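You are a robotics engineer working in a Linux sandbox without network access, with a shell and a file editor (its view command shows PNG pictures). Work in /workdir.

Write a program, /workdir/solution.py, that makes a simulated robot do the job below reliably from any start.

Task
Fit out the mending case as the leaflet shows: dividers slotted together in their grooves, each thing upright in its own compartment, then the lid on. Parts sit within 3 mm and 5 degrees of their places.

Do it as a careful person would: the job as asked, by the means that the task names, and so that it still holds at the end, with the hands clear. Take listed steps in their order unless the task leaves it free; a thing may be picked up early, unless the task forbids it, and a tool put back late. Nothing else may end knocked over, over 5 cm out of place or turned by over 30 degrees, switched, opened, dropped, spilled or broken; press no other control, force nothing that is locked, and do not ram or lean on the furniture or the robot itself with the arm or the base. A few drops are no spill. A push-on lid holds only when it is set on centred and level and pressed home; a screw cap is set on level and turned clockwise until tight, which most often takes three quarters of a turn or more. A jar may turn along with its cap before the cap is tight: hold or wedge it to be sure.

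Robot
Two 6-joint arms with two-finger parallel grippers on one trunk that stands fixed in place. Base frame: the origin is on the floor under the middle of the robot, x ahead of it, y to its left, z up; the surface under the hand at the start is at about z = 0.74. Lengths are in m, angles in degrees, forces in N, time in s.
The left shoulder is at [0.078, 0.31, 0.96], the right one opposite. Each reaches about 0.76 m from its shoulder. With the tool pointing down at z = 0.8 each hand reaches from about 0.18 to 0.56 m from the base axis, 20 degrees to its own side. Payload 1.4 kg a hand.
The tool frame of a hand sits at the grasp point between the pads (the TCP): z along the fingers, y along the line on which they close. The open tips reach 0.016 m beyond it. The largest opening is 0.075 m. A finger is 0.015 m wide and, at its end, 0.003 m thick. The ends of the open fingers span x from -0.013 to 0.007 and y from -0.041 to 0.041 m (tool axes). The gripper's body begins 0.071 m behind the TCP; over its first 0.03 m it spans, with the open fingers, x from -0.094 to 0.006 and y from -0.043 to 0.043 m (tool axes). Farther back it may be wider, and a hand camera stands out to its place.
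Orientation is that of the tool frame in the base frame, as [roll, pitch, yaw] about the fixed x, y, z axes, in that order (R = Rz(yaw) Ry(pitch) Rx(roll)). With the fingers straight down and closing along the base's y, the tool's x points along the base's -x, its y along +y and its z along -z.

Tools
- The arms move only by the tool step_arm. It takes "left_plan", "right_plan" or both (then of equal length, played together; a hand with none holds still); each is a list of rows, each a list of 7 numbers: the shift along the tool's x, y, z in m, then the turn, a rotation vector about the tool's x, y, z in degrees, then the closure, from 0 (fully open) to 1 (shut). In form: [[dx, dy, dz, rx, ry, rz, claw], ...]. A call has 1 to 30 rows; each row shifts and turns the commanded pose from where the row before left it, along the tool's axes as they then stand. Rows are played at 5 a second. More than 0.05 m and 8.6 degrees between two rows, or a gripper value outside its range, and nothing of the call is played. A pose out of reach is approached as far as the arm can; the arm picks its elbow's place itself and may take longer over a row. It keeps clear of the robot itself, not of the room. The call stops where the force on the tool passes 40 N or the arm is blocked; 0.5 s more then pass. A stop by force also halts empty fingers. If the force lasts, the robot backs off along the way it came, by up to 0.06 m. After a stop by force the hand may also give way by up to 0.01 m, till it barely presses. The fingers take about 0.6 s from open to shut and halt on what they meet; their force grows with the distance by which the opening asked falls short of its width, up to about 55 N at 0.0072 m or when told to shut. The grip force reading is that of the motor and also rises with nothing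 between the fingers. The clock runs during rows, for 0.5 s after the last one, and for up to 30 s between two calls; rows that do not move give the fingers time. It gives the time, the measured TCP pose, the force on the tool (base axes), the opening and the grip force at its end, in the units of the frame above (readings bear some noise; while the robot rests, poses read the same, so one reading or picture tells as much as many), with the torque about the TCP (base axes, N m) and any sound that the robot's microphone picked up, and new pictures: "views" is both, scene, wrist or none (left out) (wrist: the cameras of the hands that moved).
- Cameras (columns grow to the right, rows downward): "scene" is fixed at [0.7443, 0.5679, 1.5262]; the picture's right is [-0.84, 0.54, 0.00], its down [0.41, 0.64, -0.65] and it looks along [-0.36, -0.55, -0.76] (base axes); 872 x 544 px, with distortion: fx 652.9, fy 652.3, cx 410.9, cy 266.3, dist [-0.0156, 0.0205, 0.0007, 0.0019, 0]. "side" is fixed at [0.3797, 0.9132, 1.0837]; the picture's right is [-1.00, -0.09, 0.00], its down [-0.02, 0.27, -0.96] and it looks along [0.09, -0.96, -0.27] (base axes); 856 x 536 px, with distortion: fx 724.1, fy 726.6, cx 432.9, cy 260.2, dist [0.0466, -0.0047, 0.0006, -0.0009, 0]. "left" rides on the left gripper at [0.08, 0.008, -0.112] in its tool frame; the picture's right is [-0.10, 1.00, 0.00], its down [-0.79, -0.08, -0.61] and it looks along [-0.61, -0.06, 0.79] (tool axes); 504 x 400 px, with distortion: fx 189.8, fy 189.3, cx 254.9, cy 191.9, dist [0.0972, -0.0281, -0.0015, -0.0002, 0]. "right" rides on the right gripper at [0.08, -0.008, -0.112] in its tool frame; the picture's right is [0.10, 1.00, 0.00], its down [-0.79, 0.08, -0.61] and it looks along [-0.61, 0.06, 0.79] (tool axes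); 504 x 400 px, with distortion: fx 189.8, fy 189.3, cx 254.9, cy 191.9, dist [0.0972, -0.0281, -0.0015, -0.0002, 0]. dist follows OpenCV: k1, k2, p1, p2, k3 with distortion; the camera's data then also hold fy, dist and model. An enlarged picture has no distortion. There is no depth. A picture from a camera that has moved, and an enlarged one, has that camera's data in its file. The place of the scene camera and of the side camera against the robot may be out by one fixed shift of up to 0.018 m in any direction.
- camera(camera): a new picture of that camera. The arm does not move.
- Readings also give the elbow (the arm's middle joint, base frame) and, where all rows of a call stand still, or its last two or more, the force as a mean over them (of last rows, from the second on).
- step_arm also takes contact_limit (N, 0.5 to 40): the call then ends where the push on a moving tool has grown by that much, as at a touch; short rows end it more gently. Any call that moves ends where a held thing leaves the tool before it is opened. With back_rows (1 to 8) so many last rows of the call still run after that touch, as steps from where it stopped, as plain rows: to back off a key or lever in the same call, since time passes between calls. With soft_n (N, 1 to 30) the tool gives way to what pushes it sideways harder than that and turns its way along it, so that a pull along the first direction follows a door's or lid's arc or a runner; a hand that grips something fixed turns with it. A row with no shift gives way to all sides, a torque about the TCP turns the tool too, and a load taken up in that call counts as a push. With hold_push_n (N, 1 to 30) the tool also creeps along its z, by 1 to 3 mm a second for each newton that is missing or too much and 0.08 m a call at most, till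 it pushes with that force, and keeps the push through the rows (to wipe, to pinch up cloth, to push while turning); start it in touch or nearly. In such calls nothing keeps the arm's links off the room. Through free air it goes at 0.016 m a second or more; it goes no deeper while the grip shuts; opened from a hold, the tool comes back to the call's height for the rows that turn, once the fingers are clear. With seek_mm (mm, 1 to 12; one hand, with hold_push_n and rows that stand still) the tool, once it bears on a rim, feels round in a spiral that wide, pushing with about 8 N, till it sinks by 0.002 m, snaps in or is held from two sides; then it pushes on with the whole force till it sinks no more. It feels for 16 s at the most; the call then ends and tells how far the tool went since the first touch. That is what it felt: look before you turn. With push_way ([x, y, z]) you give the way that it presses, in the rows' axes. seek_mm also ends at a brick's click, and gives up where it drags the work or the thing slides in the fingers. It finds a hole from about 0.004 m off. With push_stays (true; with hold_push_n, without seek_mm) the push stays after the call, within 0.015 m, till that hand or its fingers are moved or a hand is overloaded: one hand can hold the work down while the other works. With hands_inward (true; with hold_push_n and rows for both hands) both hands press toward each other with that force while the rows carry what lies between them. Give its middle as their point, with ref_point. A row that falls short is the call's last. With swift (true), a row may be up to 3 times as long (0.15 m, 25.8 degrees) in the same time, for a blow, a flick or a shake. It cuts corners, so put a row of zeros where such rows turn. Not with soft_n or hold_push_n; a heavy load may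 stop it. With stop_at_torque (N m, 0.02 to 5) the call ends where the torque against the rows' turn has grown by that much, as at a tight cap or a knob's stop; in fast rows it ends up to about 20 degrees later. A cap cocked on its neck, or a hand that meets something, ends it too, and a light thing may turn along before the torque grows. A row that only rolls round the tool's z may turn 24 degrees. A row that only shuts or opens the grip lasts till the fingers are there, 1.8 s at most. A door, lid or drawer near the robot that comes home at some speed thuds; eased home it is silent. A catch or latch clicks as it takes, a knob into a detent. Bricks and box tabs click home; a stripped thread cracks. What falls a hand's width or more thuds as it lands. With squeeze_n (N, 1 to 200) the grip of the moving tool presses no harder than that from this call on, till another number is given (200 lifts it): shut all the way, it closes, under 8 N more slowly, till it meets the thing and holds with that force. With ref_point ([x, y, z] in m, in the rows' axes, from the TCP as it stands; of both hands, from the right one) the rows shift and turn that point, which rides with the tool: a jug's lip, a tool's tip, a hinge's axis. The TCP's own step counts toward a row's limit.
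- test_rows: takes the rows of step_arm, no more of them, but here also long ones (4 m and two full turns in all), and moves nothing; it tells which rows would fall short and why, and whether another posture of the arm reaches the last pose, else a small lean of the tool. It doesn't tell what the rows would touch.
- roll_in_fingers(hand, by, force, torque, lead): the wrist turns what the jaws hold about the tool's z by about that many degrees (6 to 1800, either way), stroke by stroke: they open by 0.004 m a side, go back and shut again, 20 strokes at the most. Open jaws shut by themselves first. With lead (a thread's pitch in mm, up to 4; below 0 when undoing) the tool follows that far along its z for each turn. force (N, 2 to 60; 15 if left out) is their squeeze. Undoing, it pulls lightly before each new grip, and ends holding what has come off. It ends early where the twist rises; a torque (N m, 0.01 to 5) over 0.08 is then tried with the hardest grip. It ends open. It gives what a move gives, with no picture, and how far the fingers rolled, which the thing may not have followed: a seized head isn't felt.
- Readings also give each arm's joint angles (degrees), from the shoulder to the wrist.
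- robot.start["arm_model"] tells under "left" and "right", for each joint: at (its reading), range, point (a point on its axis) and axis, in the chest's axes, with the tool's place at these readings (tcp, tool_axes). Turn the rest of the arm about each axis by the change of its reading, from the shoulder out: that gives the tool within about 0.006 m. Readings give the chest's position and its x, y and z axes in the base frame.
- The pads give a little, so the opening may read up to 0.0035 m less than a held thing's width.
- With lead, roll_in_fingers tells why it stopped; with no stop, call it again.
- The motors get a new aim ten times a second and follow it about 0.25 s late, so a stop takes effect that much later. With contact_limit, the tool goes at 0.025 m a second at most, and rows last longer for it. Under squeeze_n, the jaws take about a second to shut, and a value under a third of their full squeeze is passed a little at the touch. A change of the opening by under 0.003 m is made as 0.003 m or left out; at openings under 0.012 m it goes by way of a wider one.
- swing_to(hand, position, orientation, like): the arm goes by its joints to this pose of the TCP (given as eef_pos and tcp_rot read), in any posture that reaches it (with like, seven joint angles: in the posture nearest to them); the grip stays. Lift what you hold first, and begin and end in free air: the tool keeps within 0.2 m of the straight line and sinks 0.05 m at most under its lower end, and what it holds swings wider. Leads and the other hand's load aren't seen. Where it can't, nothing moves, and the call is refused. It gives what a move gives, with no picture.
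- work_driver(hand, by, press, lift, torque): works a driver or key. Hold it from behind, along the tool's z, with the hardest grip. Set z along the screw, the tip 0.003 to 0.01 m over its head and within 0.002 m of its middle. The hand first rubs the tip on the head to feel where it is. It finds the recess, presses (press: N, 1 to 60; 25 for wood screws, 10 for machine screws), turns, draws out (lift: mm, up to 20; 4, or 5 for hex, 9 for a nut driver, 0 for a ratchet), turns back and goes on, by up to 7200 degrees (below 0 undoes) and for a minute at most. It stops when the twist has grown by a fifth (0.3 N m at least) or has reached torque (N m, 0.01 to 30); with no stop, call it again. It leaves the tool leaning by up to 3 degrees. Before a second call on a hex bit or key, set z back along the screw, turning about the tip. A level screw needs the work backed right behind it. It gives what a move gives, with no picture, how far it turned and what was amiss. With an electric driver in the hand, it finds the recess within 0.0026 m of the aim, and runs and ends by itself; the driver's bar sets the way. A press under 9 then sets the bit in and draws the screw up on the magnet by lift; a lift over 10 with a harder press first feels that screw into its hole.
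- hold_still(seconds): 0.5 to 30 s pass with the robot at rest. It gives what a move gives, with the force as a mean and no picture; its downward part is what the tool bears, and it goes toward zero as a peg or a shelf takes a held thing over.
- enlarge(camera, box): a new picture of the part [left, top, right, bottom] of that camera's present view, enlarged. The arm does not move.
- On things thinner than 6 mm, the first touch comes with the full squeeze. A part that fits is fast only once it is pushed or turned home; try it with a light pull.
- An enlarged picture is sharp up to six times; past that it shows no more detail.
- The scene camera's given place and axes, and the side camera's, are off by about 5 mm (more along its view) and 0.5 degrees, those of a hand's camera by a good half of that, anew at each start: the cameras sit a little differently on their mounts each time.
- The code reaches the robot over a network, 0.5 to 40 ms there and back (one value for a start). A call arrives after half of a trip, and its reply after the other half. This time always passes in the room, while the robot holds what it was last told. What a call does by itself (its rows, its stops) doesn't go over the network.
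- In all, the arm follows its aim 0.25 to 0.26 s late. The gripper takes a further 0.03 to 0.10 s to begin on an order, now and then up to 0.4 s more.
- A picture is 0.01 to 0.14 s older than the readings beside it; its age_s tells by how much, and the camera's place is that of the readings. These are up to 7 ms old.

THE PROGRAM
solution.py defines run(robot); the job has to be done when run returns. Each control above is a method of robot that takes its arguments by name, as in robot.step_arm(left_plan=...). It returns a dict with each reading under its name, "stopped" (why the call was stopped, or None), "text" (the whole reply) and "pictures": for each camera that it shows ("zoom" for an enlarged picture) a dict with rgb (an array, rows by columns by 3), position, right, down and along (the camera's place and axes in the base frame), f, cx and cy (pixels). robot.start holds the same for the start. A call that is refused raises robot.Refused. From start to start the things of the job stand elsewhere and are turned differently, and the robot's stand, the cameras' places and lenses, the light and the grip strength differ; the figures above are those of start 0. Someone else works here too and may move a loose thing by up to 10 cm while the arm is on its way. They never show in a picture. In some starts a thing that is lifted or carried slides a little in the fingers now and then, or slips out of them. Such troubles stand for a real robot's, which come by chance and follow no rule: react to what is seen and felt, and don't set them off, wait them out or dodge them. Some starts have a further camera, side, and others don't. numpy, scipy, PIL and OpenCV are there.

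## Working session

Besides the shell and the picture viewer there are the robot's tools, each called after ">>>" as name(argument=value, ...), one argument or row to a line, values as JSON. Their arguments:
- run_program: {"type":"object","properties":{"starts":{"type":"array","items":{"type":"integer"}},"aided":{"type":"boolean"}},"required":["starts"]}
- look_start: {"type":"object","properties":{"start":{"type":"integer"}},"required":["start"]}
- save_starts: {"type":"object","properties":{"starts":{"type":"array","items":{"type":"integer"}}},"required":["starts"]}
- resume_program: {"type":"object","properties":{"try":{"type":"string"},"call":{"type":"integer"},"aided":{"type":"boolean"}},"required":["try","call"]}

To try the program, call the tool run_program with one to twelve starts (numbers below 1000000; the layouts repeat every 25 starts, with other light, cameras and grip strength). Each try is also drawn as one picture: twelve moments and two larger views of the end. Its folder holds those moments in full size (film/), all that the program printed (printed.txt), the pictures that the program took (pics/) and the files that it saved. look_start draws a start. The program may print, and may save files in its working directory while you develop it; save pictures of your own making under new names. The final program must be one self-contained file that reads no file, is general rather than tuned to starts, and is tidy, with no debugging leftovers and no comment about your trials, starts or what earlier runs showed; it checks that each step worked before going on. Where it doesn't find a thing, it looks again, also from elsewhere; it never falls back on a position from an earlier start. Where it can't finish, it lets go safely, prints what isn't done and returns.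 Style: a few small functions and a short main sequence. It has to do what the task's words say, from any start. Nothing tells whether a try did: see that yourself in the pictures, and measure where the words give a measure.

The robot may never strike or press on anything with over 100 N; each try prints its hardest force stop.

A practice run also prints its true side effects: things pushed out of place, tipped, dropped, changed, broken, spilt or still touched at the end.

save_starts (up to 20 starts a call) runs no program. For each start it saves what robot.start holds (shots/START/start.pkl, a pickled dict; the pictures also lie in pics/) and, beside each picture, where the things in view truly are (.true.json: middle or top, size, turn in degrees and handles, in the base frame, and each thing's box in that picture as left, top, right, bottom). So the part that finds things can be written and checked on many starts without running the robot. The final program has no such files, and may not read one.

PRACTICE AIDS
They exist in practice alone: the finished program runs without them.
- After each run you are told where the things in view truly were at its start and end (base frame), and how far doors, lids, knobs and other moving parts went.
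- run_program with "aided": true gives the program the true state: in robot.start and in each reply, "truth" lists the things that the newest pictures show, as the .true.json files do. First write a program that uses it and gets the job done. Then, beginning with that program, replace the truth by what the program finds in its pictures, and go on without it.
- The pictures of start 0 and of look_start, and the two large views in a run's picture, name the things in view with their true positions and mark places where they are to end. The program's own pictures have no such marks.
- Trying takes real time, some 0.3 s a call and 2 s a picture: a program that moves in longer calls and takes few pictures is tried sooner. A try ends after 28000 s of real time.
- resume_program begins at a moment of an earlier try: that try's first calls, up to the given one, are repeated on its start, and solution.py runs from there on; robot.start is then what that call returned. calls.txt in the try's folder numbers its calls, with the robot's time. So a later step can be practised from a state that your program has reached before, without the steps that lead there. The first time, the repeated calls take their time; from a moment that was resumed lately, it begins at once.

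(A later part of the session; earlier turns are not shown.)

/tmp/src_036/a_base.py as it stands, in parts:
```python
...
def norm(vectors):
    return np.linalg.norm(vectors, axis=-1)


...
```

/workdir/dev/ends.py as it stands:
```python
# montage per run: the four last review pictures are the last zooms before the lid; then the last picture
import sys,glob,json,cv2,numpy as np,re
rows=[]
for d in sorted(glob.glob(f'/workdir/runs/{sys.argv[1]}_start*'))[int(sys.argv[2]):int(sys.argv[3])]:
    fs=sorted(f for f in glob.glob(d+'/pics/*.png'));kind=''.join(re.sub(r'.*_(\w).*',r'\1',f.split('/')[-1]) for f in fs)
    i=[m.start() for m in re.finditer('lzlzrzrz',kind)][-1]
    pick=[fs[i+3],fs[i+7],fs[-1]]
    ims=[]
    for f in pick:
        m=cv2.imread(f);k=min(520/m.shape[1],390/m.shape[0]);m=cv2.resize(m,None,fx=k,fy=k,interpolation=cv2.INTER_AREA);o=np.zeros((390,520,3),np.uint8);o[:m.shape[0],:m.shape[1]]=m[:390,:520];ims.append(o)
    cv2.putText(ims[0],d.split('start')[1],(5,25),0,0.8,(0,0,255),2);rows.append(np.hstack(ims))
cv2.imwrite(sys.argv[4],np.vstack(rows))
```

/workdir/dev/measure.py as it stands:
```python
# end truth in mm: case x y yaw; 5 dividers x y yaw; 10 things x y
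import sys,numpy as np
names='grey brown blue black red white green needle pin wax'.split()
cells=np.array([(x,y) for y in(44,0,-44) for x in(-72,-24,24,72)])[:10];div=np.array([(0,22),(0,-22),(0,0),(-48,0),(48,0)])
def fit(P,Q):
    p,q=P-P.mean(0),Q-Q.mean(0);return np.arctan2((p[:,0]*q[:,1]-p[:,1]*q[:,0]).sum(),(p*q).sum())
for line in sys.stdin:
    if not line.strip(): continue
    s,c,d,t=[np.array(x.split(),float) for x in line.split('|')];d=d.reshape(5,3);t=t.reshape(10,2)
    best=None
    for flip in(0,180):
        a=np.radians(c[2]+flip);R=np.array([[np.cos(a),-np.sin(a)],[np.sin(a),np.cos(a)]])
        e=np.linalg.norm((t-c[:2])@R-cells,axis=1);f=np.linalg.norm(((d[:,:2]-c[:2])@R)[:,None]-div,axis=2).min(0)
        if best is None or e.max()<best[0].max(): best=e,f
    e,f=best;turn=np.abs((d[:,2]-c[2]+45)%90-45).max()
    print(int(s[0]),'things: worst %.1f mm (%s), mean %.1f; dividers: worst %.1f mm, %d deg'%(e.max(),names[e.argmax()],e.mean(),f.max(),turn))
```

View /workdir/runs/043_start422/film.png

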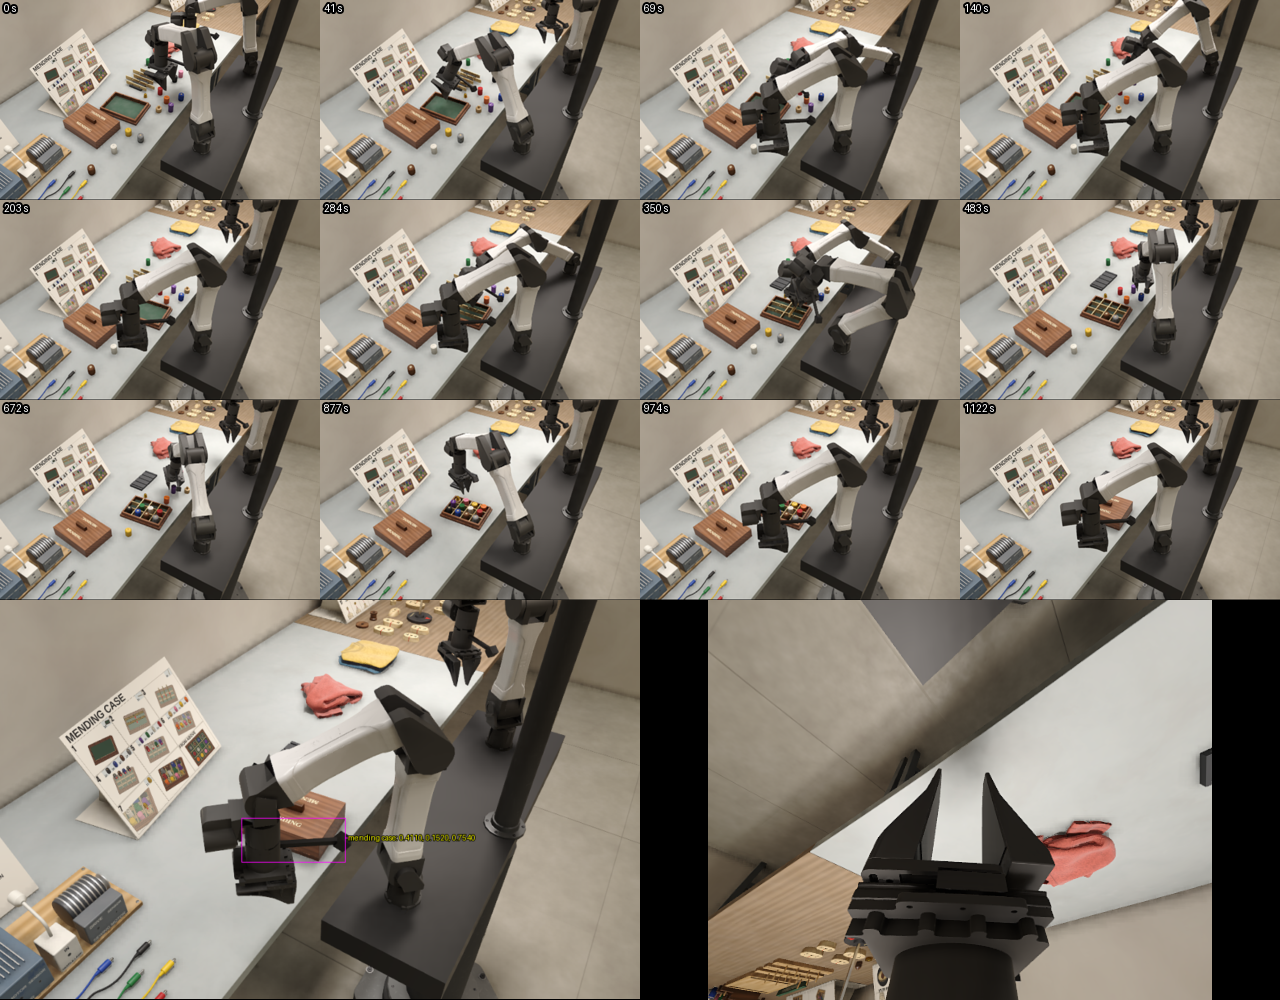

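>>> run_program(
  starts=[424,425,426,427,428,429,430,431,432,433,434,435],
)

```text
start 424: the program ran to its end; ended at 1213 s after 621 calls; force stops 0; side effects: none; picture: runs/044_start424/film.png
truly, at the start (base frame, m): mending case middle [0.595, 0.125, 0.754], turned -90.0 degrees; long divider middle [0.578, -0.094, 0.757], turned -178.0 degrees; long divider middle [0.58, -0.164, 0.757], turned -178.0 degrees; short divider middle [0.577, -0.059, 0.757], turned -178.0 degrees; short divider middle [0.579, -0.129, 0.757], turned -178.0 degrees; short divider middle [0.581, -0.199, 0.757], turned -178.0 degrees; grey darning wool middle [0.415, 0.045, 0.761], turned -33.0 degrees; brown darning wool middle [0.392, 0.233, 0.761], turned -11.0 degrees; blue darning wool middle [0.377, -0.182, 0.761], turned -145.0 degrees; black darning wool middle [0.49, -0.275, 0.761], turned -10.0 degrees; red button tube middle [0.477, 0.039, 0.762], turned 15.0 degrees; white button tube middle [0.371, 0.137, 0.762], turned -85.0 degrees; green button tube middle [0.449, 0.11, 0.762], turned 128.0 degrees; purple needle case middle [0.416, -0.008, 0.763], turned 4.0 degrees; orange pin pot middle [0.451, 0.262, 0.758], turned 145.0 degrees; yellow beeswax block middle [0.358, 0.445, 0.757], turned 172.0 degrees
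truly, at the end (base frame, m): mending case middle [0.46, 0.075, 0.754], turned -90.0 degrees; long divider middle [0.483, 0.075, 0.757], turned -90.0 degrees; long divider middle [0.438, 0.075, 0.757], turned -90.0 degrees; short divider middle [0.461, 0.075, 0.757], turned -180.0 degrees; short divider middle [0.46, 0.122, 0.757], turned -180.0 degrees; short divider middle [0.461, 0.027, 0.757], turned -180.0 degrees; grey darning wool middle [0.505, 0.148, 0.767], turned -35.0 degrees; brown darning wool middle [0.503, 0.099, 0.767], turned -12.0 degrees; blue darning wool middle [0.504, 0.051, 0.767], turned -115.0 degrees; black darning wool middle [0.505, 0.003, 0.767], turned 15.0 degrees; red button tube middle [0.461, 0.147, 0.768], turned 16.0 degrees; white button tube middle [0.461, 0.1, 0.768], turned -72.0 degrees; green button tube middle [0.461, 0.051, 0.768], turned 146.0 degrees; purple needle case middle [0.46, 0.004, 0.769], turned -9.0 degrees; orange pin pot middle [0.417, 0.147, 0.764], turned 126.0 degrees; yellow beeswax block middle [0.418, 0.099, 0.763], turned 138.0 degrees
Setback: the red button tube is not where it was.

start 425: the program ran to its end; ended at 974 s after 507 calls; force stops 0; side effects: none; picture: runs/044_start425/film.png
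truly, at the start (base frame, m): mending case middle [0.512, 0.07, 0.754], turned -91.0 degrees; long divider middle [0.53, -0.133, 0.757], turned 162.0 degrees; long divider middle [0.507, -0.2, 0.757], turned 162.0 degrees; short divider middle [0.541, -0.1, 0.757], turned 162.0 degrees; short divider middle [0.518, -0.166, 0.757], turned 162.0 degrees; short divider middle [0.496, -0.233, 0.757], turned 162.0 degrees; grey darning wool middle [0.65, 0.055, 0.761], turned -8.0 degrees; brown darning wool middle [0.271, 0.381, 0.761], turned -58.0 degrees; blue darning wool middle [0.323, -0.127, 0.761], turned -7.0 degrees; black darning wool middle [0.644, 0.172, 0.761], turned -137.0 degrees; red button tube middle [0.406, 0.357, 0.762], turned 26.0 degrees; white button tube middle [0.355, 0.288, 0.762], turned -164.0 degrees; green button tube middle [0.31, 0.13, 0.762], turned 34.0 degrees; purple needle case middle [0.372, 0.112, 0.763], turned 162.0 degrees; orange pin pot middle [0.377, 0.172, 0.758], turned 10.0 degrees; yellow beeswax block middle [0.317, -0.004, 0.757], turned 121.0 degrees
truly, at the end (base frame, m): mending case middle [0.496, 0.059, 0.754], turned -90.0 degrees; long divider middle [0.519, 0.059, 0.757], turned -90.0 degrees; long divider middle [0.475, 0.059, 0.757], turned -90.0 degrees; short divider middle [0.497, 0.059, 0.757], turned -180.0 degrees; short divider middle [0.497, 0.107, 0.757], turned -180.0 degrees; short divider middle [0.497, 0.011, 0.757], turned -180.0 degrees; grey darning wool middle [0.539, 0.131, 0.767], turned -16.0 degrees; blue darning wool middle [0.541, 0.036, 0.767], turned 11.0 degrees; black darning wool middle [0.54, -0.012, 0.767], turned -157.0 degrees; red button tube middle [0.497, 0.13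, 0.768], turned -39.0 degrees; white button tube middle [0.497, 0.083, 0.768], turned -177.0 degrees; green button tube middle [0.496, 0.034, 0.768], turned 12.0 degrees; purple needle case middle [0.496, -0.013, 0.769], turned 130.0 degrees; orange pin pot middle [0.453, 0.131, 0.764], turned 8.0 degrees; yellow beeswax block middle [0.453, 0.083, 0.763], turned 104.0 degrees; pink chalk shaker middle [0.453, 0.035, 0.766], turned -174.0 degrees
Setback: the red button tube is not where it was.

start 426: the program ran to its end; ended at 925 s after 481 calls; force stops 0; side effects: none; picture: runs/044_start426/film.png
truly, at the start (base frame, m): mending case middle [0.486, 0.066, 0.754], turned -87.0 degrees; long divider middle [0.512, -0.113, 0.757], turned 171.0 degrees; long divider middle [0.502, -0.182, 0.757], turned 171.0 degrees; short divider middle [0.518, -0.078, 0.757], turned 171.0 degrees; short divider middle [0.507, -0.148, 0.757], turned 171.0 degrees; short divider middle [0.496, -0.217, 0.757], turned 171.0 degrees; grey darning wool middle [0.342, 0.28, 0.761], turned -1.0 degrees; brown darning wool middle [0.365, 0.041, 0.761], turned 176.0 degrees; blue darning wool middle [0.295, -0.158, 0.761], turned -43.0 degrees; black darning wool middle [0.365, -0.153, 0.761], turned 131.0 degrees; red button tube middle [0.279, 0.232, 0.762], turned -157.0 degrees; white button tube middle [0.304, 0.397, 0.762], turned 8.0 degrees; green button tube middle [0.352, -0.221, 0.762], turned 173.0 degrees; purple needle case middle [0.279, -0.283, 0.763], turned -145.0 degrees; orange pin pot middle [0.355, 0.185, 0.758], turned -41.0 degrees; yellow beeswax block middle [0.363, 0.101, 0.757], turned -125.0 degrees
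truly, at the end (base frame, m): mending case middle [0.487, 0.067, 0.754], turned -87.0 degrees; long divider middle [0.508, 0.068, 0.757], turned -87.0 degrees; long divider middle [0.465, 0.066, 0.757], turned -87.0 degrees; short divider middle [0.487, 0.067, 0.757], turned -177.0 degrees; short divider middle [0.484, 0.114, 0.757], turned -177.0 degrees; short divider middle [0.489, 0.019, 0.757], turned -177.0 degrees; grey darning wool middle [0.526, 0.14, 0.767], turned -16.0 degrees; brown darning wool middle [0.53, 0.093, 0.767], turned -155.0 degrees; blue darning wool middle [0.533, 0.047, 0.767], turned -7.0 degrees; black darning wool middle [0.533, -0.003, 0.767], turned 150.0 degrees; red button tube middle [0.483, 0.137, 0.768], turned -102.0 degrees; white button tube middle [0.486, 0.091, 0.768], turned -40.0 degrees; green button tube middle [0.487, 0.042, 0.768], turned -163.0 degrees; purple needle case middle [0.491, -0.006, 0.769], turned -67.0 degrees; orange pin pot middle [0.438, 0.136, 0.764], turned -44.0 degrees; yellow beeswax block middle [0.442, 0.089, 0.763], turned -132.0 degrees

start 427: the program ran to its end; ended at 1049 s after 562 calls; force stops 0; side effects: none; picture: runs/044_start427/film.png
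truly, at the start (base frame, m): mending case middle [0.574, 0.173, 0.754], turned 93.0 degrees; long divider middle [0.593, -0.02, 0.757], turned -167.0 degrees; long divider middle [0.609, -0.088, 0.757], turned -167.0 degrees; short divider middle [0.586, 0.014, 0.757], turned -167.0 degrees; short divider middle [0.601, -0.054, 0.757], turned -167.0 degrees; short divider middle [0.617, -0.122, 0.757], turned -167.0 degrees; grey darning wool middle [0.363, 0.469, 0.761], turned 166.0 degrees; brown darning wool middle [0.422, 0.176, 0.761], turned -122.0 degrees; blue darning wool middle [0.446, 0.23, 0.761], turned 170.0 degrees; black darning wool middle [0.445, 0.113, 0.761], turned 122.0 degrees; red button tube middle [0.341, -0.037, 0.762], turned 63.0 degrees; white button tube middle [0.472, 0.485, 0.762], turned 127.0 degrees; green button tube middle [0.469, -0.082, 0.762], turned -67.0 degrees; purple needle case middle [0.375, 0.24, 0.763], turned 132.0 degrees; orange pin pot middle [0.719, 0.205, 0.758], turned 6.0 degrees; yellow beeswax block middle [0.45, 0.279, 0.757], turned -175.0 degrees
truly, at the end (base frame, m): mending case middle [0.422, 0.114, 0.754], turned 93.0 degrees; long divider middle [0.444, 0.115, 0.757], turned -87.0 degrees; long divider middle [0.4, 0.113, 0.757], turned -87.0 degrees; short divider middle [0.422, 0.114, 0.757], turned -177.0 degrees; short divider middle [0.42, 0.162, 0.757], turned -177.0 degrees; short divider middle [0.425, 0.067, 0.757], turned -177.0 degrees; grey darning wool middle [0.462, 0.189, 0.767], turned 120.0 degrees; brown darning wool middle [0.463, 0.14, 0.767], turned -113.0 degrees; blue darning wool middle [0.466, 0.093, 0.767], turned 129.0 degrees; black darning wool middle [0.469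, 0.045, 0.767], turned 117.0 degrees; red button tube middle [0.417, 0.187, 0.768], turned 108.0 degrees; white button tube middle [0.42, 0.138, 0.768], turned 89.0 degrees; green button tube middle [0.422, 0.09, 0.768], turned -48.0 degrees; purple needle case middle [0.426, 0.043, 0.769], turned 119.0 degrees; orange pin pot middle [0.374, 0.184, 0.764], turned 28.0 degrees; yellow beeswax block middle [0.377, 0.134, 0.763], turned 173.0 degrees

start 428: the program ran to its end; ended at 1155 s after 620 calls; force stops 0; side effects: none; picture: runs/044_start428/film.png
truly, at the start (base frame, m): mending case middle [0.511, 0.231, 0.754], turned -89.0 degrees; long divider middle [0.569, 0.035, 0.757], turned -165.0 degrees; long divider middle [0.588, -0.033, 0.757], turned -165.0 degrees; short divider middle [0.56, 0.069, 0.757], turned -165.0 degrees; short divider middle [0.578, 0.001, 0.757], turned -165.0 degrees; short divider middle [0.597, -0.066, 0.757], turned -165.0 degrees; grey darning wool middle [0.337, 0.208, 0.761], turned 146.0 degrees; brown darning wool middle [0.297, 0.396, 0.761], turned 74.0 degrees; blue darning wool middle [0.291, 0.062, 0.761], turned -165.0 degrees; black darning wool middle [0.329, -0.093, 0.761], turned 161.0 degrees; red button tube middle [0.34, 0.497, 0.762], turned 58.0 degrees; white button tube middle [0.529, 0.378, 0.762], turned 155.0 degrees; green button tube middle [0.352, 0.026, 0.762], turned -82.0 degrees; purple needle case middle [0.403, 0.087, 0.763], turned 25.0 degrees; orange pin pot middle [0.334, 0.139, 0.758], turned 7.0 degrees; yellow beeswax block middle [0.248, 0.174, 0.757], turned 172.0 degrees
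truly, at the end (base frame, m): mending case middle [0.374, 0.158, 0.754], turned -68.0 degrees; long divider middle [0.395, 0.166, 0.757], turned -68.0 degrees; long divider middle [0.354, 0.149, 0.757], turned -68.0 degrees; short divider middle [0.375, 0.158, 0.757], turned -158.0 degrees; short divider middle [0.357, 0.202, 0.757], turned -158.0 degrees; short divider middle [0.392, 0.113, 0.757], turned -158.0 degrees; grey darning wool middle [0.389, 0.241, 0.767], turned 166.0 degrees; brown darning wool middle [0.406, 0.197, 0.767], turned -13.0 degrees; blue darning wool middle [0.424, 0.152, 0.767], turned -136.0 degrees; black darning wool middle [0.443, 0.107, 0.767], turned 178.0 degrees; red button tube middle [0.347, 0.224, 0.768], turned 19.0 degrees; white button tube middle [0.366, 0.18, 0.768], turned 113.0 degrees; green button tube middle [0.383, 0.136, 0.768], turned -82.0 degrees; purple needle case middle [0.402, 0.091, 0.769], turned 13.0 degrees; orange pin pot middle [0.306, 0.208, 0.764], turned 2.0 degrees; yellow beeswax block middle [0.324, 0.164, 0.763], turned 136.0 degrees
Setback: the fingers have no room to let go of the wax.

start 429: the program ran to its end; ended at 1085 s after 569 calls; force stops 0; side effects: none; picture: runs/044_start429/film.png
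truly, at the start (base frame, m): mending case middle [0.544, 0.174, 0.754], turned 170.0 degrees; long divider middle [0.568, -0.011, 0.757], turned -175.0 degrees; long divider middle [0.574, -0.08, 0.757], turned -175.0 degrees; short divider middle [0.565, 0.024, 0.757], turned -175.0 degrees; short divider middle [0.571, -0.045, 0.757], turned -175.0 degrees; short divider middle [0.577, -0.115, 0.757], turned -175.0 degrees; grey darning wool middle [0.437, -0.027, 0.761], turned -19.0 degrees; brown darning wool middle [0.339, 0.497, 0.761], turned 93.0 degrees; blue darning wool middle [0.635, -0.172, 0.761], turned -84.0 degrees; black darning wool middle [0.38, 0.128, 0.761], turned 171.0 degrees; red button tube middle [0.373, 0.213, 0.762], turned 124.0 degrees; white button tube middle [0.38, 0.447, 0.762], turned -16.0 degrees; green button tube middle [0.432, -0.115, 0.762], turned 158.0 degrees; purple needle case middle [0.304, 0.146, 0.763], turned 156.0 degrees; orange pin pot middle [0.383, 0.277, 0.758], turned 12.0 degrees; yellow beeswax block middle [0.374, 0.352, 0.757], turned 114.0 degrees
truly, at the end (base frame, m): mending case middle [0.407, 0.128, 0.754], turned -179.0 degrees; long divider middle [0.406, 0.149, 0.757], turned -179.0 degrees; long divider middle [0.407, 0.106, 0.757], turned -179.0 degrees; short divider middle [0.407, 0.128, 0.757], turned -89.0 degrees; short divider middle [0.359, 0.127, 0.757], turned -89.0 degrees; short divider middle [0.455, 0.128, 0.757], turned -89.0 degrees; grey darning wool middle [0.335, 0.17, 0.767], turned 4.0 degrees; brown darning wool middle [0.381, 0.172, 0.767], turned 35.0 degrees; blue darning wool middle [0.429, 0.173, 0.767], turned -45.0 degrees; black darning wool middle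 [0.478, 0.173, 0.767], turned -175.0 degrees; red button tube middle [0.334, 0.127, 0.768], turned 84.0 degrees; white button tube middle [0.382, 0.126, 0.768], turned -82.0 degrees; green button tube middle [0.431, 0.128, 0.768], turned 157.0 degrees; purple needle case middle [0.477, 0.129, 0.769], turned -135.0 degrees; orange pin pot middle [0.336, 0.083, 0.764], turned -46.0 degrees; yellow beeswax block middle [0.383, 0.083, 0.763], turned 58.0 degrees

start 430: the program ran to its end; ended at 1161 s after 600 calls; force stops 0; side effects: none; picture: runs/044_start430/film.png
truly, at the start (base frame, m): mending case middle [0.574, 0.069, 0.754], turned -81.0 degrees; long divider middle [0.525, -0.12, 0.757], turned 178.0 degrees; long divider middle [0.523, -0.19, 0.757], turned 178.0 degrees; short divider middle [0.527, -0.085, 0.757], turned 178.0 degrees; short divider middle [0.524, -0.155, 0.757], turned 178.0 degrees; short divider middle [0.522, -0.225, 0.757], turned 178.0 degrees; grey darning wool middle [0.4, 0.139, 0.761], turned -26.0 degrees; brown darning wool middle [0.397, 0.321, 0.761], turned 147.0 degrees; blue darning wool middle [0.381, -0.198, 0.761], turned -95.0 degrees; black darning wool middle [0.345, -0.127, 0.761], turned 42.0 degrees; red button tube middle [0.338, 0.173, 0.762], turned 1.0 degrees; white button tube middle [0.334, 0.371, 0.762], turned 14.0 degrees; green button tube middle [0.607, -0.297, 0.762], turned 166.0 degrees; purple needle case middle [0.318, -0.029, 0.763], turned 86.0 degrees; orange pin pot middle [0.382, 0.251, 0.758], turned -36.0 degrees; yellow beeswax block middle [0.304, 0.233, 0.757], turned -147.0 degrees
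truly, at the end (base frame, m): mending case middle [0.511, 0.053, 0.754], turned -90.0 degrees; long divider middle [0.533, 0.053, 0.757], turned -90.0 degrees; long divider middle [0.489, 0.053, 0.757], turned -90.0 degrees; short divider middle [0.511, 0.053, 0.757], turned -180.0 degrees; short divider middle [0.511, 0.101, 0.757], turned -180.0 degrees; short divider middle [0.511, 0.005, 0.757], turned -180.0 degrees; grey darning wool middle [0.557, 0.125, 0.767], turned -20.0 degrees; brown darning wool middle [0.555, 0.078, 0.767], turned 131.0 degrees; blue darning wool middle [0.555, 0.031, 0.767], turned -79.0 degrees; black darning wool middle [0.556, -0.02, 0.767], turned 29.0 degrees; red button tube middle [0.511, 0.126, 0.768], turned 16.0 degrees; white button tube middle [0.512, 0.076, 0.768], turned -40.0 degrees; green button tube middle [0.51, 0.028, 0.768], turned -158.0 degrees; purple needle case middle [0.511, -0.02, 0.769], turned 46.0 degrees; orange pin pot middle [0.466, 0.125, 0.764], turned -40.0 degrees; yellow beeswax block middle [0.467, 0.076, 0.763], turned -170.0 degrees
Setback: something has been moved.

start 431: the program ran to its end; ended at 1148 s after 582 calls; force stops 0; side effects: none; picture: runs/044_start431/film.png
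truly, at the start (base frame, m): mending case middle [0.592, 0.086, 0.754], turned -77.0 degrees; long divider middle [0.557, -0.13, 0.757], turned 175.0 degrees; long divider middle [0.55, -0.2, 0.757], turned 175.0 degrees; short divider middle [0.56, -0.095, 0.757], turned 175.0 degrees; short divider middle [0.554, -0.165, 0.757], turned 175.0 degrees; short divider middle [0.547, -0.235, 0.757], turned 175.0 degrees; grey darning wool middle [0.411, -0.059, 0.761], turned 101.0 degrees; brown darning wool middle [0.428, 0.104, 0.761], turned 146.0 degrees; blue darning wool middle [0.347, -0.253, 0.761], turned -93.0 degrees; black darning wool middle [0.406, -0.238, 0.761], turned 158.0 degrees; red button tube middle [0.407, 0.011, 0.762], turned 147.0 degrees; white button tube middle [0.376, 0.343, 0.762], turned 95.0 degrees; green button tube middle [0.335, -0.006, 0.762], turned -69.0 degrees; purple needle case middle [0.303, 0.341, 0.763], turned -154.0 degrees; orange pin pot middle [0.298, 0.272, 0.758], turned -11.0 degrees; yellow beeswax block middle [0.456, 0.174, 0.757], turned 159.0 degrees
truly, at the end (base frame, m): mending case middle [0.468, 0.05, 0.754], turned -77.0 degrees; long divider middle [0.489, 0.055, 0.757], turned -77.0 degrees; long divider middle [0.446, 0.045, 0.757], turned -77.0 degrees; short divider middle [0.468, 0.051, 0.757], turned -167.0 degrees; short divider middle [0.457, 0.097, 0.757], turned -167.0 degrees; short divider middle [0.478, 0.004, 0.757], turned -167.0 degrees; grey darning wool middle [0.495, 0.13, 0.767], turned 126.0 degrees; brown darning wool middle [0.504, 0.085, 0.767], turned -157.0 degrees; blue darning wool middle [0.516, 0.038, 0.767], turned -78.0 degrees; black darning wool middle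 [0.527, -0.009, 0.767], turned -180.0 degrees; red button tube middle [0.45, 0.122, 0.768], turned -154.0 degrees; white button tube middle [0.463, 0.074, 0.768], turned 69.0 degrees; green button tube middle [0.473, 0.025, 0.768], turned -91.0 degrees; purple needle case middle [0.484, -0.019, 0.769], turned 109.0 degrees; orange pin pot middle [0.408, 0.11, 0.764], turned 25.0 degrees; yellow beeswax block middle [0.419, 0.064, 0.763], turned 155.0 degrees
Setback: the brown wool is not where it was.

start 432: the program ran to its end; ended at 983 s after 516 calls; force stops 0; side effects: none; picture: runs/044_start432/film.png
truly, at the start (base frame, m): mending case middle [0.519, 0.073, 0.754], turned -84.0 degrees; long divider middle [0.506, -0.124, 0.757], turned 173.0 degrees; long divider middle [0.497, -0.193, 0.757], turned 173.0 degrees; short divider middle [0.51, -0.089, 0.757], turned 173.0 degrees; short divider middle [0.502, -0.159, 0.757], turned 173.0 degrees; short divider middle [0.493, -0.228, 0.757], turned 173.0 degrees; grey darning wool middle [0.373, 0.143, 0.761], turned -21.0 degrees; brown darning wool middle [0.351, 0.235, 0.761], turned -97.0 degrees; blue darning wool middle [0.309, -0.024, 0.761], turned -128.0 degrees; black darning wool middle [0.557, -0.351, 0.761], turned 64.0 degrees; red button tube middle [0.398, 0.088, 0.762], turned 15.0 degrees; white button tube middle [0.306, 0.062, 0.762], turned 21.0 degrees; green button tube middle [0.39, -0.304, 0.762], turned 111.0 degrees; purple needle case middle [0.373, -0.11, 0.763], turned 10.0 degrees; orange pin pot middle [0.279, 0.124, 0.758], turned -130.0 degrees; yellow beeswax block middle [0.337, 0.344, 0.757], turned 131.0 degrees
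truly, at the end (base frame, m): mending case middle [0.504, 0.062, 0.754], turned -83.0 degrees; long divider middle [0.526, 0.065, 0.757], turned -84.0 degrees; long divider middle [0.482, 0.06, 0.757], turned -83.0 degrees; short divider middle [0.504, 0.062, 0.757], turned -173.0 degrees; short divider middle [0.498, 0.11, 0.757], turned -173.0 degrees; short divider middle [0.509, 0.015, 0.757], turned -173.0 degrees; grey darning wool middle [0.54, 0.138, 0.767], turned -13.0 degrees; brown darning wool middle [0.544, 0.091, 0.767], turned -120.0 degrees; blue darning wool middle [0.55, 0.044, 0.767], turned -102.0 degrees; black darning wool middle [0.554, -0.004, 0.767], turned 114.0 degrees; red button tube middle [0.496, 0.134, 0.768], turned 33.0 degrees; white button tube middle [0.501, 0.086, 0.768], turned 63.0 degrees; green button tube middle [0.506, 0.039, 0.768], turned 162.0 degrees; purple needle case middle [0.512, -0.009, 0.769], turned -1.0 degrees; orange pin pot middle [0.452, 0.13, 0.764], turned -78.0 degrees; yellow beeswax block middle [0.458, 0.082, 0.763], turned 56.0 degrees

start 433: the program ran to its end; ended at 1413 s after 692 calls; force stops 0; side effects: none; picture: runs/044_start433/film.png
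truly, at the start (base frame, m): mending case middle [0.619, 0.079, 0.754], turned -97.0 degrees; long divider middle [0.618, -0.111, 0.757], turned 173.0 degrees; long divider middle [0.609, -0.18, 0.757], turned 173.0 degrees; short divider middle [0.622, -0.076, 0.757], turned 173.0 degrees; short divider middle [0.614, -0.145, 0.757], turned 173.0 degrees; short divider middle [0.605, -0.215, 0.757], turned 173.0 degrees; grey darning wool middle [0.376, 0.258, 0.761], turned -171.0 degrees; brown darning wool middle [0.462, 0.11, 0.761], turned 117.0 degrees; blue darning wool middle [0.341, -0.111, 0.761], turned -59.0 degrees; black darning wool middle [0.456, -0.226, 0.761], turned 4.0 degrees; red button tube middle [0.407, 0.339, 0.762], turned -22.0 degrees; white button tube middle [0.35, 0.438, 0.762], turned -96.0 degrees; green button tube middle [0.389, -0.164, 0.762], turned -65.0 degrees; purple needle case middle [0.371, 0.201, 0.763], turned 154.0 degrees; orange pin pot middle [0.426, -0.05, 0.758], turned -101.0 degrees; yellow beeswax block middle [0.384, 0.097, 0.757], turned -35.0 degrees
truly, at the end (base frame, m): mending case middle [0.495, 0.084, 0.754], turned -95.0 degrees; long divider middle [0.517, 0.082, 0.757], turned -95.0 degrees; long divider middle [0.474, 0.086, 0.757], turned -95.0 degrees; short divider middle [0.496, 0.085, 0.757], turned 175.0 degrees; short divider middle [0.5, 0.132, 0.757], turned 174.0 degrees; short divider middle [0.491, 0.037, 0.757], turned 175.0 degrees; grey darning wool middle [0.547, 0.151, 0.767], turned 179.0 degrees; brown darning wool middle [0.54, 0.104, 0.767], turned 132.0 degrees; blue darning wool middle [0.536, 0.058, 0.767], turned -16.0 degrees; black darning wool middle [0.532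, 0.008, 0.767], turned 28.0 degrees; red button tube middle [0.502, 0.157, 0.768], turned -47.0 degrees; white button tube middle [0.498, 0.109, 0.768], turned -130.0 degrees; green button tube middle [0.492, 0.062, 0.768], turned -48.0 degrees; purple needle case middle [0.489, 0.014, 0.769], turned 150.0 degrees; orange pin pot middle [0.457, 0.161, 0.764], turned -65.0 degrees; yellow beeswax block middle [0.453, 0.113, 0.763], turned -52.0 degrees
Setback: the chalk is not where it was.
Setback: the left arm was stopped: stopped in row 5 (left hand): the held thing left the tool; the commanded pose is now the measured one.
Setback: the left arm was stopped: stopped in row 11 (left hand): the held thing left the tool; the commanded pose is now the measured one.

start 434: the program ran to its end; ended at 1049 s after 542 calls; force stops 0; side effects: none; picture: runs/044_start434/film.png
truly, at the start (base frame, m): mending case middle [0.53, 0.158, 0.754], turned -172.0 degrees; long divider middle [0.495, -0.012, 0.757], turned -180.0 degrees; long divider middle [0.495, -0.082, 0.757], turned -180.0 degrees; short divider middle [0.495, 0.023, 0.757], turned -180.0 degrees; short divider middle [0.495, -0.047, 0.757], turned -180.0 degrees; short divider middle [0.495, -0.117, 0.757], turned -180.0 degrees; grey darning wool middle [0.458, 0.307, 0.761], turned -126.0 degrees; brown darning wool middle [0.334, 0.278, 0.761], turned 171.0 degrees; blue darning wool middle [0.287, -0.027, 0.761], turned 170.0 degrees; black darning wool middle [0.434, -0.193, 0.761], turned -117.0 degrees; red button tube middle [0.304, 0.049, 0.762], turned -66.0 degrees; white button tube middle [0.272, 0.241, 0.762], turned 10.0 degrees; green button tube middle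 [0.586, -0.195, 0.762], turned 141.0 degrees; purple needle case middle [0.268, 0.302, 0.763], turned 116.0 degrees; orange pin pot middle [0.354, -0.092, 0.758], turned -143.0 degrees; yellow beeswax block middle [0.263, 0.445, 0.757], turned -168.0 degrees
truly, at the end (base frame, m): mending case middle [0.378, 0.139, 0.754], turned -171.0 degrees; long divider middle [0.374, 0.16, 0.757], turned -171.0 degrees; long divider middle [0.381, 0.117, 0.757], turned -171.0 degrees; short divider middle [0.378, 0.138, 0.757], turned -81.0 degrees; short divider middle [0.33, 0.131, 0.757], turned -81.0 degrees; short divider middle [0.425, 0.146, 0.757], turned -81.0 degrees; grey darning wool middle [0.301, 0.171, 0.767], turned -178.0 degrees; brown darning wool middle [0.348, 0.179, 0.767], turned 177.0 degrees; blue darning wool middle [0.394, 0.187, 0.767], turned -142.0 degrees; black darning wool middle [0.442, 0.194, 0.767], turned -103.0 degrees; red button tube middle [0.306, 0.127, 0.768], turned -62.0 degrees; white button tube middle [0.353, 0.135, 0.768], turned 20.0 degrees; green button tube middle [0.401, 0.143, 0.768], turned 170.0 degrees; purple needle case middle [0.45, 0.15, 0.769], turned 23.0 degrees; orange pin pot middle [0.313, 0.084, 0.764], turned -110.0 degrees; yellow beeswax block middle [0.361, 0.092, 0.763], turned 74.0 degrees
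Setback: the brown wool is not where it was.

start 435: the program ran to its end; ended at 1088 s after 575 calls; force stops 0; side effects: none; picture: runs/044_start435/film.png
truly, at the start (base frame, m): mending case middle [0.645, 0.175, 0.754], turned -90.0 degrees; long divider middle [0.631, -0.021, 0.757], turned -150.0 degrees; long divider middle [0.666, -0.082, 0.757], turned -150.0 degrees; short divider middle [0.613, 0.009, 0.757], turned -150.0 degrees; short divider middle [0.648, -0.052, 0.757], turned -150.0 degrees; short divider middle [0.684, -0.112, 0.757], turned -150.0 degrees; grey darning wool middle [0.484, 0.487, 0.761], turned -54.0 degrees; brown darning wool middle [0.409, 0.169, 0.761], turned 101.0 degrees; blue darning wool middle [0.44, 0.066, 0.761], turned 61.0 degrees; black darning wool middle [0.533, -0.158, 0.761], turned 176.0 degrees; red button tube middle [0.439, -0.111, 0.762], turned -34.0 degrees; white button tube middle [0.462, 0.134, 0.762], turned 159.0 degrees; green button tube middle [0.468, 0.323, 0.762], turned -94.0 degrees; purple needle case middle [0.439, -0.037, 0.763], turned 140.0 degrees; orange pin pot middle [0.484, 0.231, 0.758], turned 106.0 degrees; yellow beeswax block middle [0.411, 0.367, 0.758], turned -112.0 degrees
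truly, at the end (base frame, m): mending case middle [0.466, 0.116, 0.754], turned -89.0 degrees; long divider middle [0.487, 0.117, 0.757], turned -89.0 degrees; long divider middle [0.444, 0.116, 0.757], turned -89.0 degrees; short divider middle [0.466, 0.116, 0.757], turned -179.0 degrees; short divider middle [0.465, 0.164, 0.757], turned -179.0 degrees; short divider middle [0.467, 0.068, 0.757], turned -179.0 degrees; grey darning wool middle [0.509, 0.189, 0.767], turned -92.0 degrees; brown darning wool middle [0.509, 0.141, 0.767], turned 114.0 degrees; blue darning wool middle [0.51, 0.094, 0.767], turned 55.0 degrees; black darning wool middle [0.51, 0.045, 0.767], turned -164.0 degrees; red button tube middle [0.463, 0.188, 0.768], turned -3.0 degrees; white button tube middle [0.465, 0.139, 0.768], turned 160.0 degrees; green button tube middle [0.465, 0.093, 0.768], turned -100.0 degrees; purple needle case middle [0.468, 0.044, 0.769], turned 133.0 degrees; orange pin pot middle [0.419, 0.187, 0.764], turned 97.0 degrees; yellow beeswax block middle [0.422, 0.14, 0.763], turned -123.0 degrees
```

```bash
cd /workdir && dev/py dev/measure.py <<'EOF'
424|460 75 -90|483 75 -90 438 75 -90 461 75 -180 460 122 -180 461 27 -180|505 148 503 99 504 51 505 3 461 147 461 100 461 51 460 4 417 147 418 99
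426|487 67 -87|508 68 -87 465 66 -87 487 67 -177 484 114 -177 489 19 -177|526 140 530 93 533 47 533 -3 483 137 486 91 487 42 491 -6 438 136 442 89
427|422 114 93|444 115 -87 400 113 -87 422 114 -177 420 162 -177 425 67 -177|462 189 463 140 466 93 469 45 417 187 420 138 422 90 426 43 374 184 377 134
428|374 158 -68|395 166 -68 354 149 -68 375 158 -158 357 202 -158 392 113 -158|389 241 406 197 424 152 443 107 347 224 366 180 383 136 402 91 306 208 324 164
429|407 128 -179|406 149 -179 407 106 -179 407 128 -89 359 127 -89 455 128 -89|335 170 381 172 429 173 478 173 334 127 382 126 431 128 477 129 336 83 383 83
430|511 53 -90|533 53 -90 489 53 -90 511 53 -180 511 101 -180 511 5 -180|557 125 555 78 555 31 556 -20 511 126 512 76 510 28 511 -20 466 125 467 76
431|468 50 -77|489 55 -77 446 45 -77 468 51 -167 457 97 -167 478 4 -167|495 130 504 85 516 38 527 -9 450 122 463 74 473 25 484 -19 408 110 419 64
432|504 62 -83|526 65 -84 482 60 -83 504 62 -173 498 110 -173 509 15 -173|540 138 544 91 550 44 554 -4 496 134 501 86 506 39 512 -9 452 130 458 82
433|495 84 -95|517 82 -95 474 86 -95 496 85 175 500 132 174 491 37 175|547 151 540 104 536 58 532 8 502 157 498 109 492 62 489 14 457 161 453 113
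434|378 139 -171|374 160 -171 381 117 -171 378 138 -81 330 131 -81 425 146 -81|301 171 348 179 394 187 442 194 306 127 353 135 401 143 450 150 313 84 361 92
435|466 116 -89|487 117 -89 444 116 -89 466 116 -179 465 164 -179 467 68 -179|509 189 509 141 510 94 510 45 463 188 465 139 465 93 468 44 419 187 422 140
EOF
python3 - <<'EOF'
import numpy as np
# 425: brown is not listed, chalk is
c=np.array([496,59]);a=np.radians(-90);R=np.array([[np.cos(a),-np.sin(a)],[np.sin(a),np.cos(a)]])
t=np.array([539,131,541,36,540,-12,497,130,497,83,496,34,496,-13,453,131,453,83,453,35]).reshape(-1,2)
cells=np.array([(x,y) for y in(44,0,-44) for x in(-72,-24,24,72)])[[0,2,3,4,5,6,7,8,9,10]]
print(425,np.linalg.norm((t-c)@R-cells,axis=1).round(1))
EOF
for k in 0 1 2; do dev/py dev/ends.py 044 $((4*k)) $((4*k+4)) view/e$k.png; done
```

```text
424 things: worst 2.0 mm (wax), mean 1.1; dividers: worst 1.0 mm, 0 deg
426 things: worst 1.9 mm (red), mean 1.2; dividers: worst 1.1 mm, 0 deg
427 things: worst 1.7 mm (brown), mean 1.2; dividers: worst 1.1 mm, 0 deg
428 things: worst 1.4 mm (black), mean 0.7; dividers: worst 1.1 mm, 0 deg
429 things: worst 2.0 mm (needle), mean 1.1; dividers: worst 1.2 mm, 0 deg
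430 things: worst 2.0 mm (grey), mean 1.3; dividers: worst 0.0 mm, 0 deg
431 things: worst 2.6 mm (red), mean 1.3; dividers: worst 1.1 mm, 0 deg
432 things: worst 2.4 mm (black), mean 1.2; dividers: worst 1.1 mm, 1 deg
433 things: worst 2.1 mm (green), mean 1.5; dividers: worst 1.4 mm, 1 deg
434 things: worst 1.3 mm (white), mean 0.8; dividers: worst 1.0 mm, 0 deg
435 things: worst 1.8 mm (pin), mean 1.2; dividers: worst 1.2 mm, 0 deg
425 [1.  1.4 1.  1.4 1.  1.  0.  1.  1.  1. ]
```

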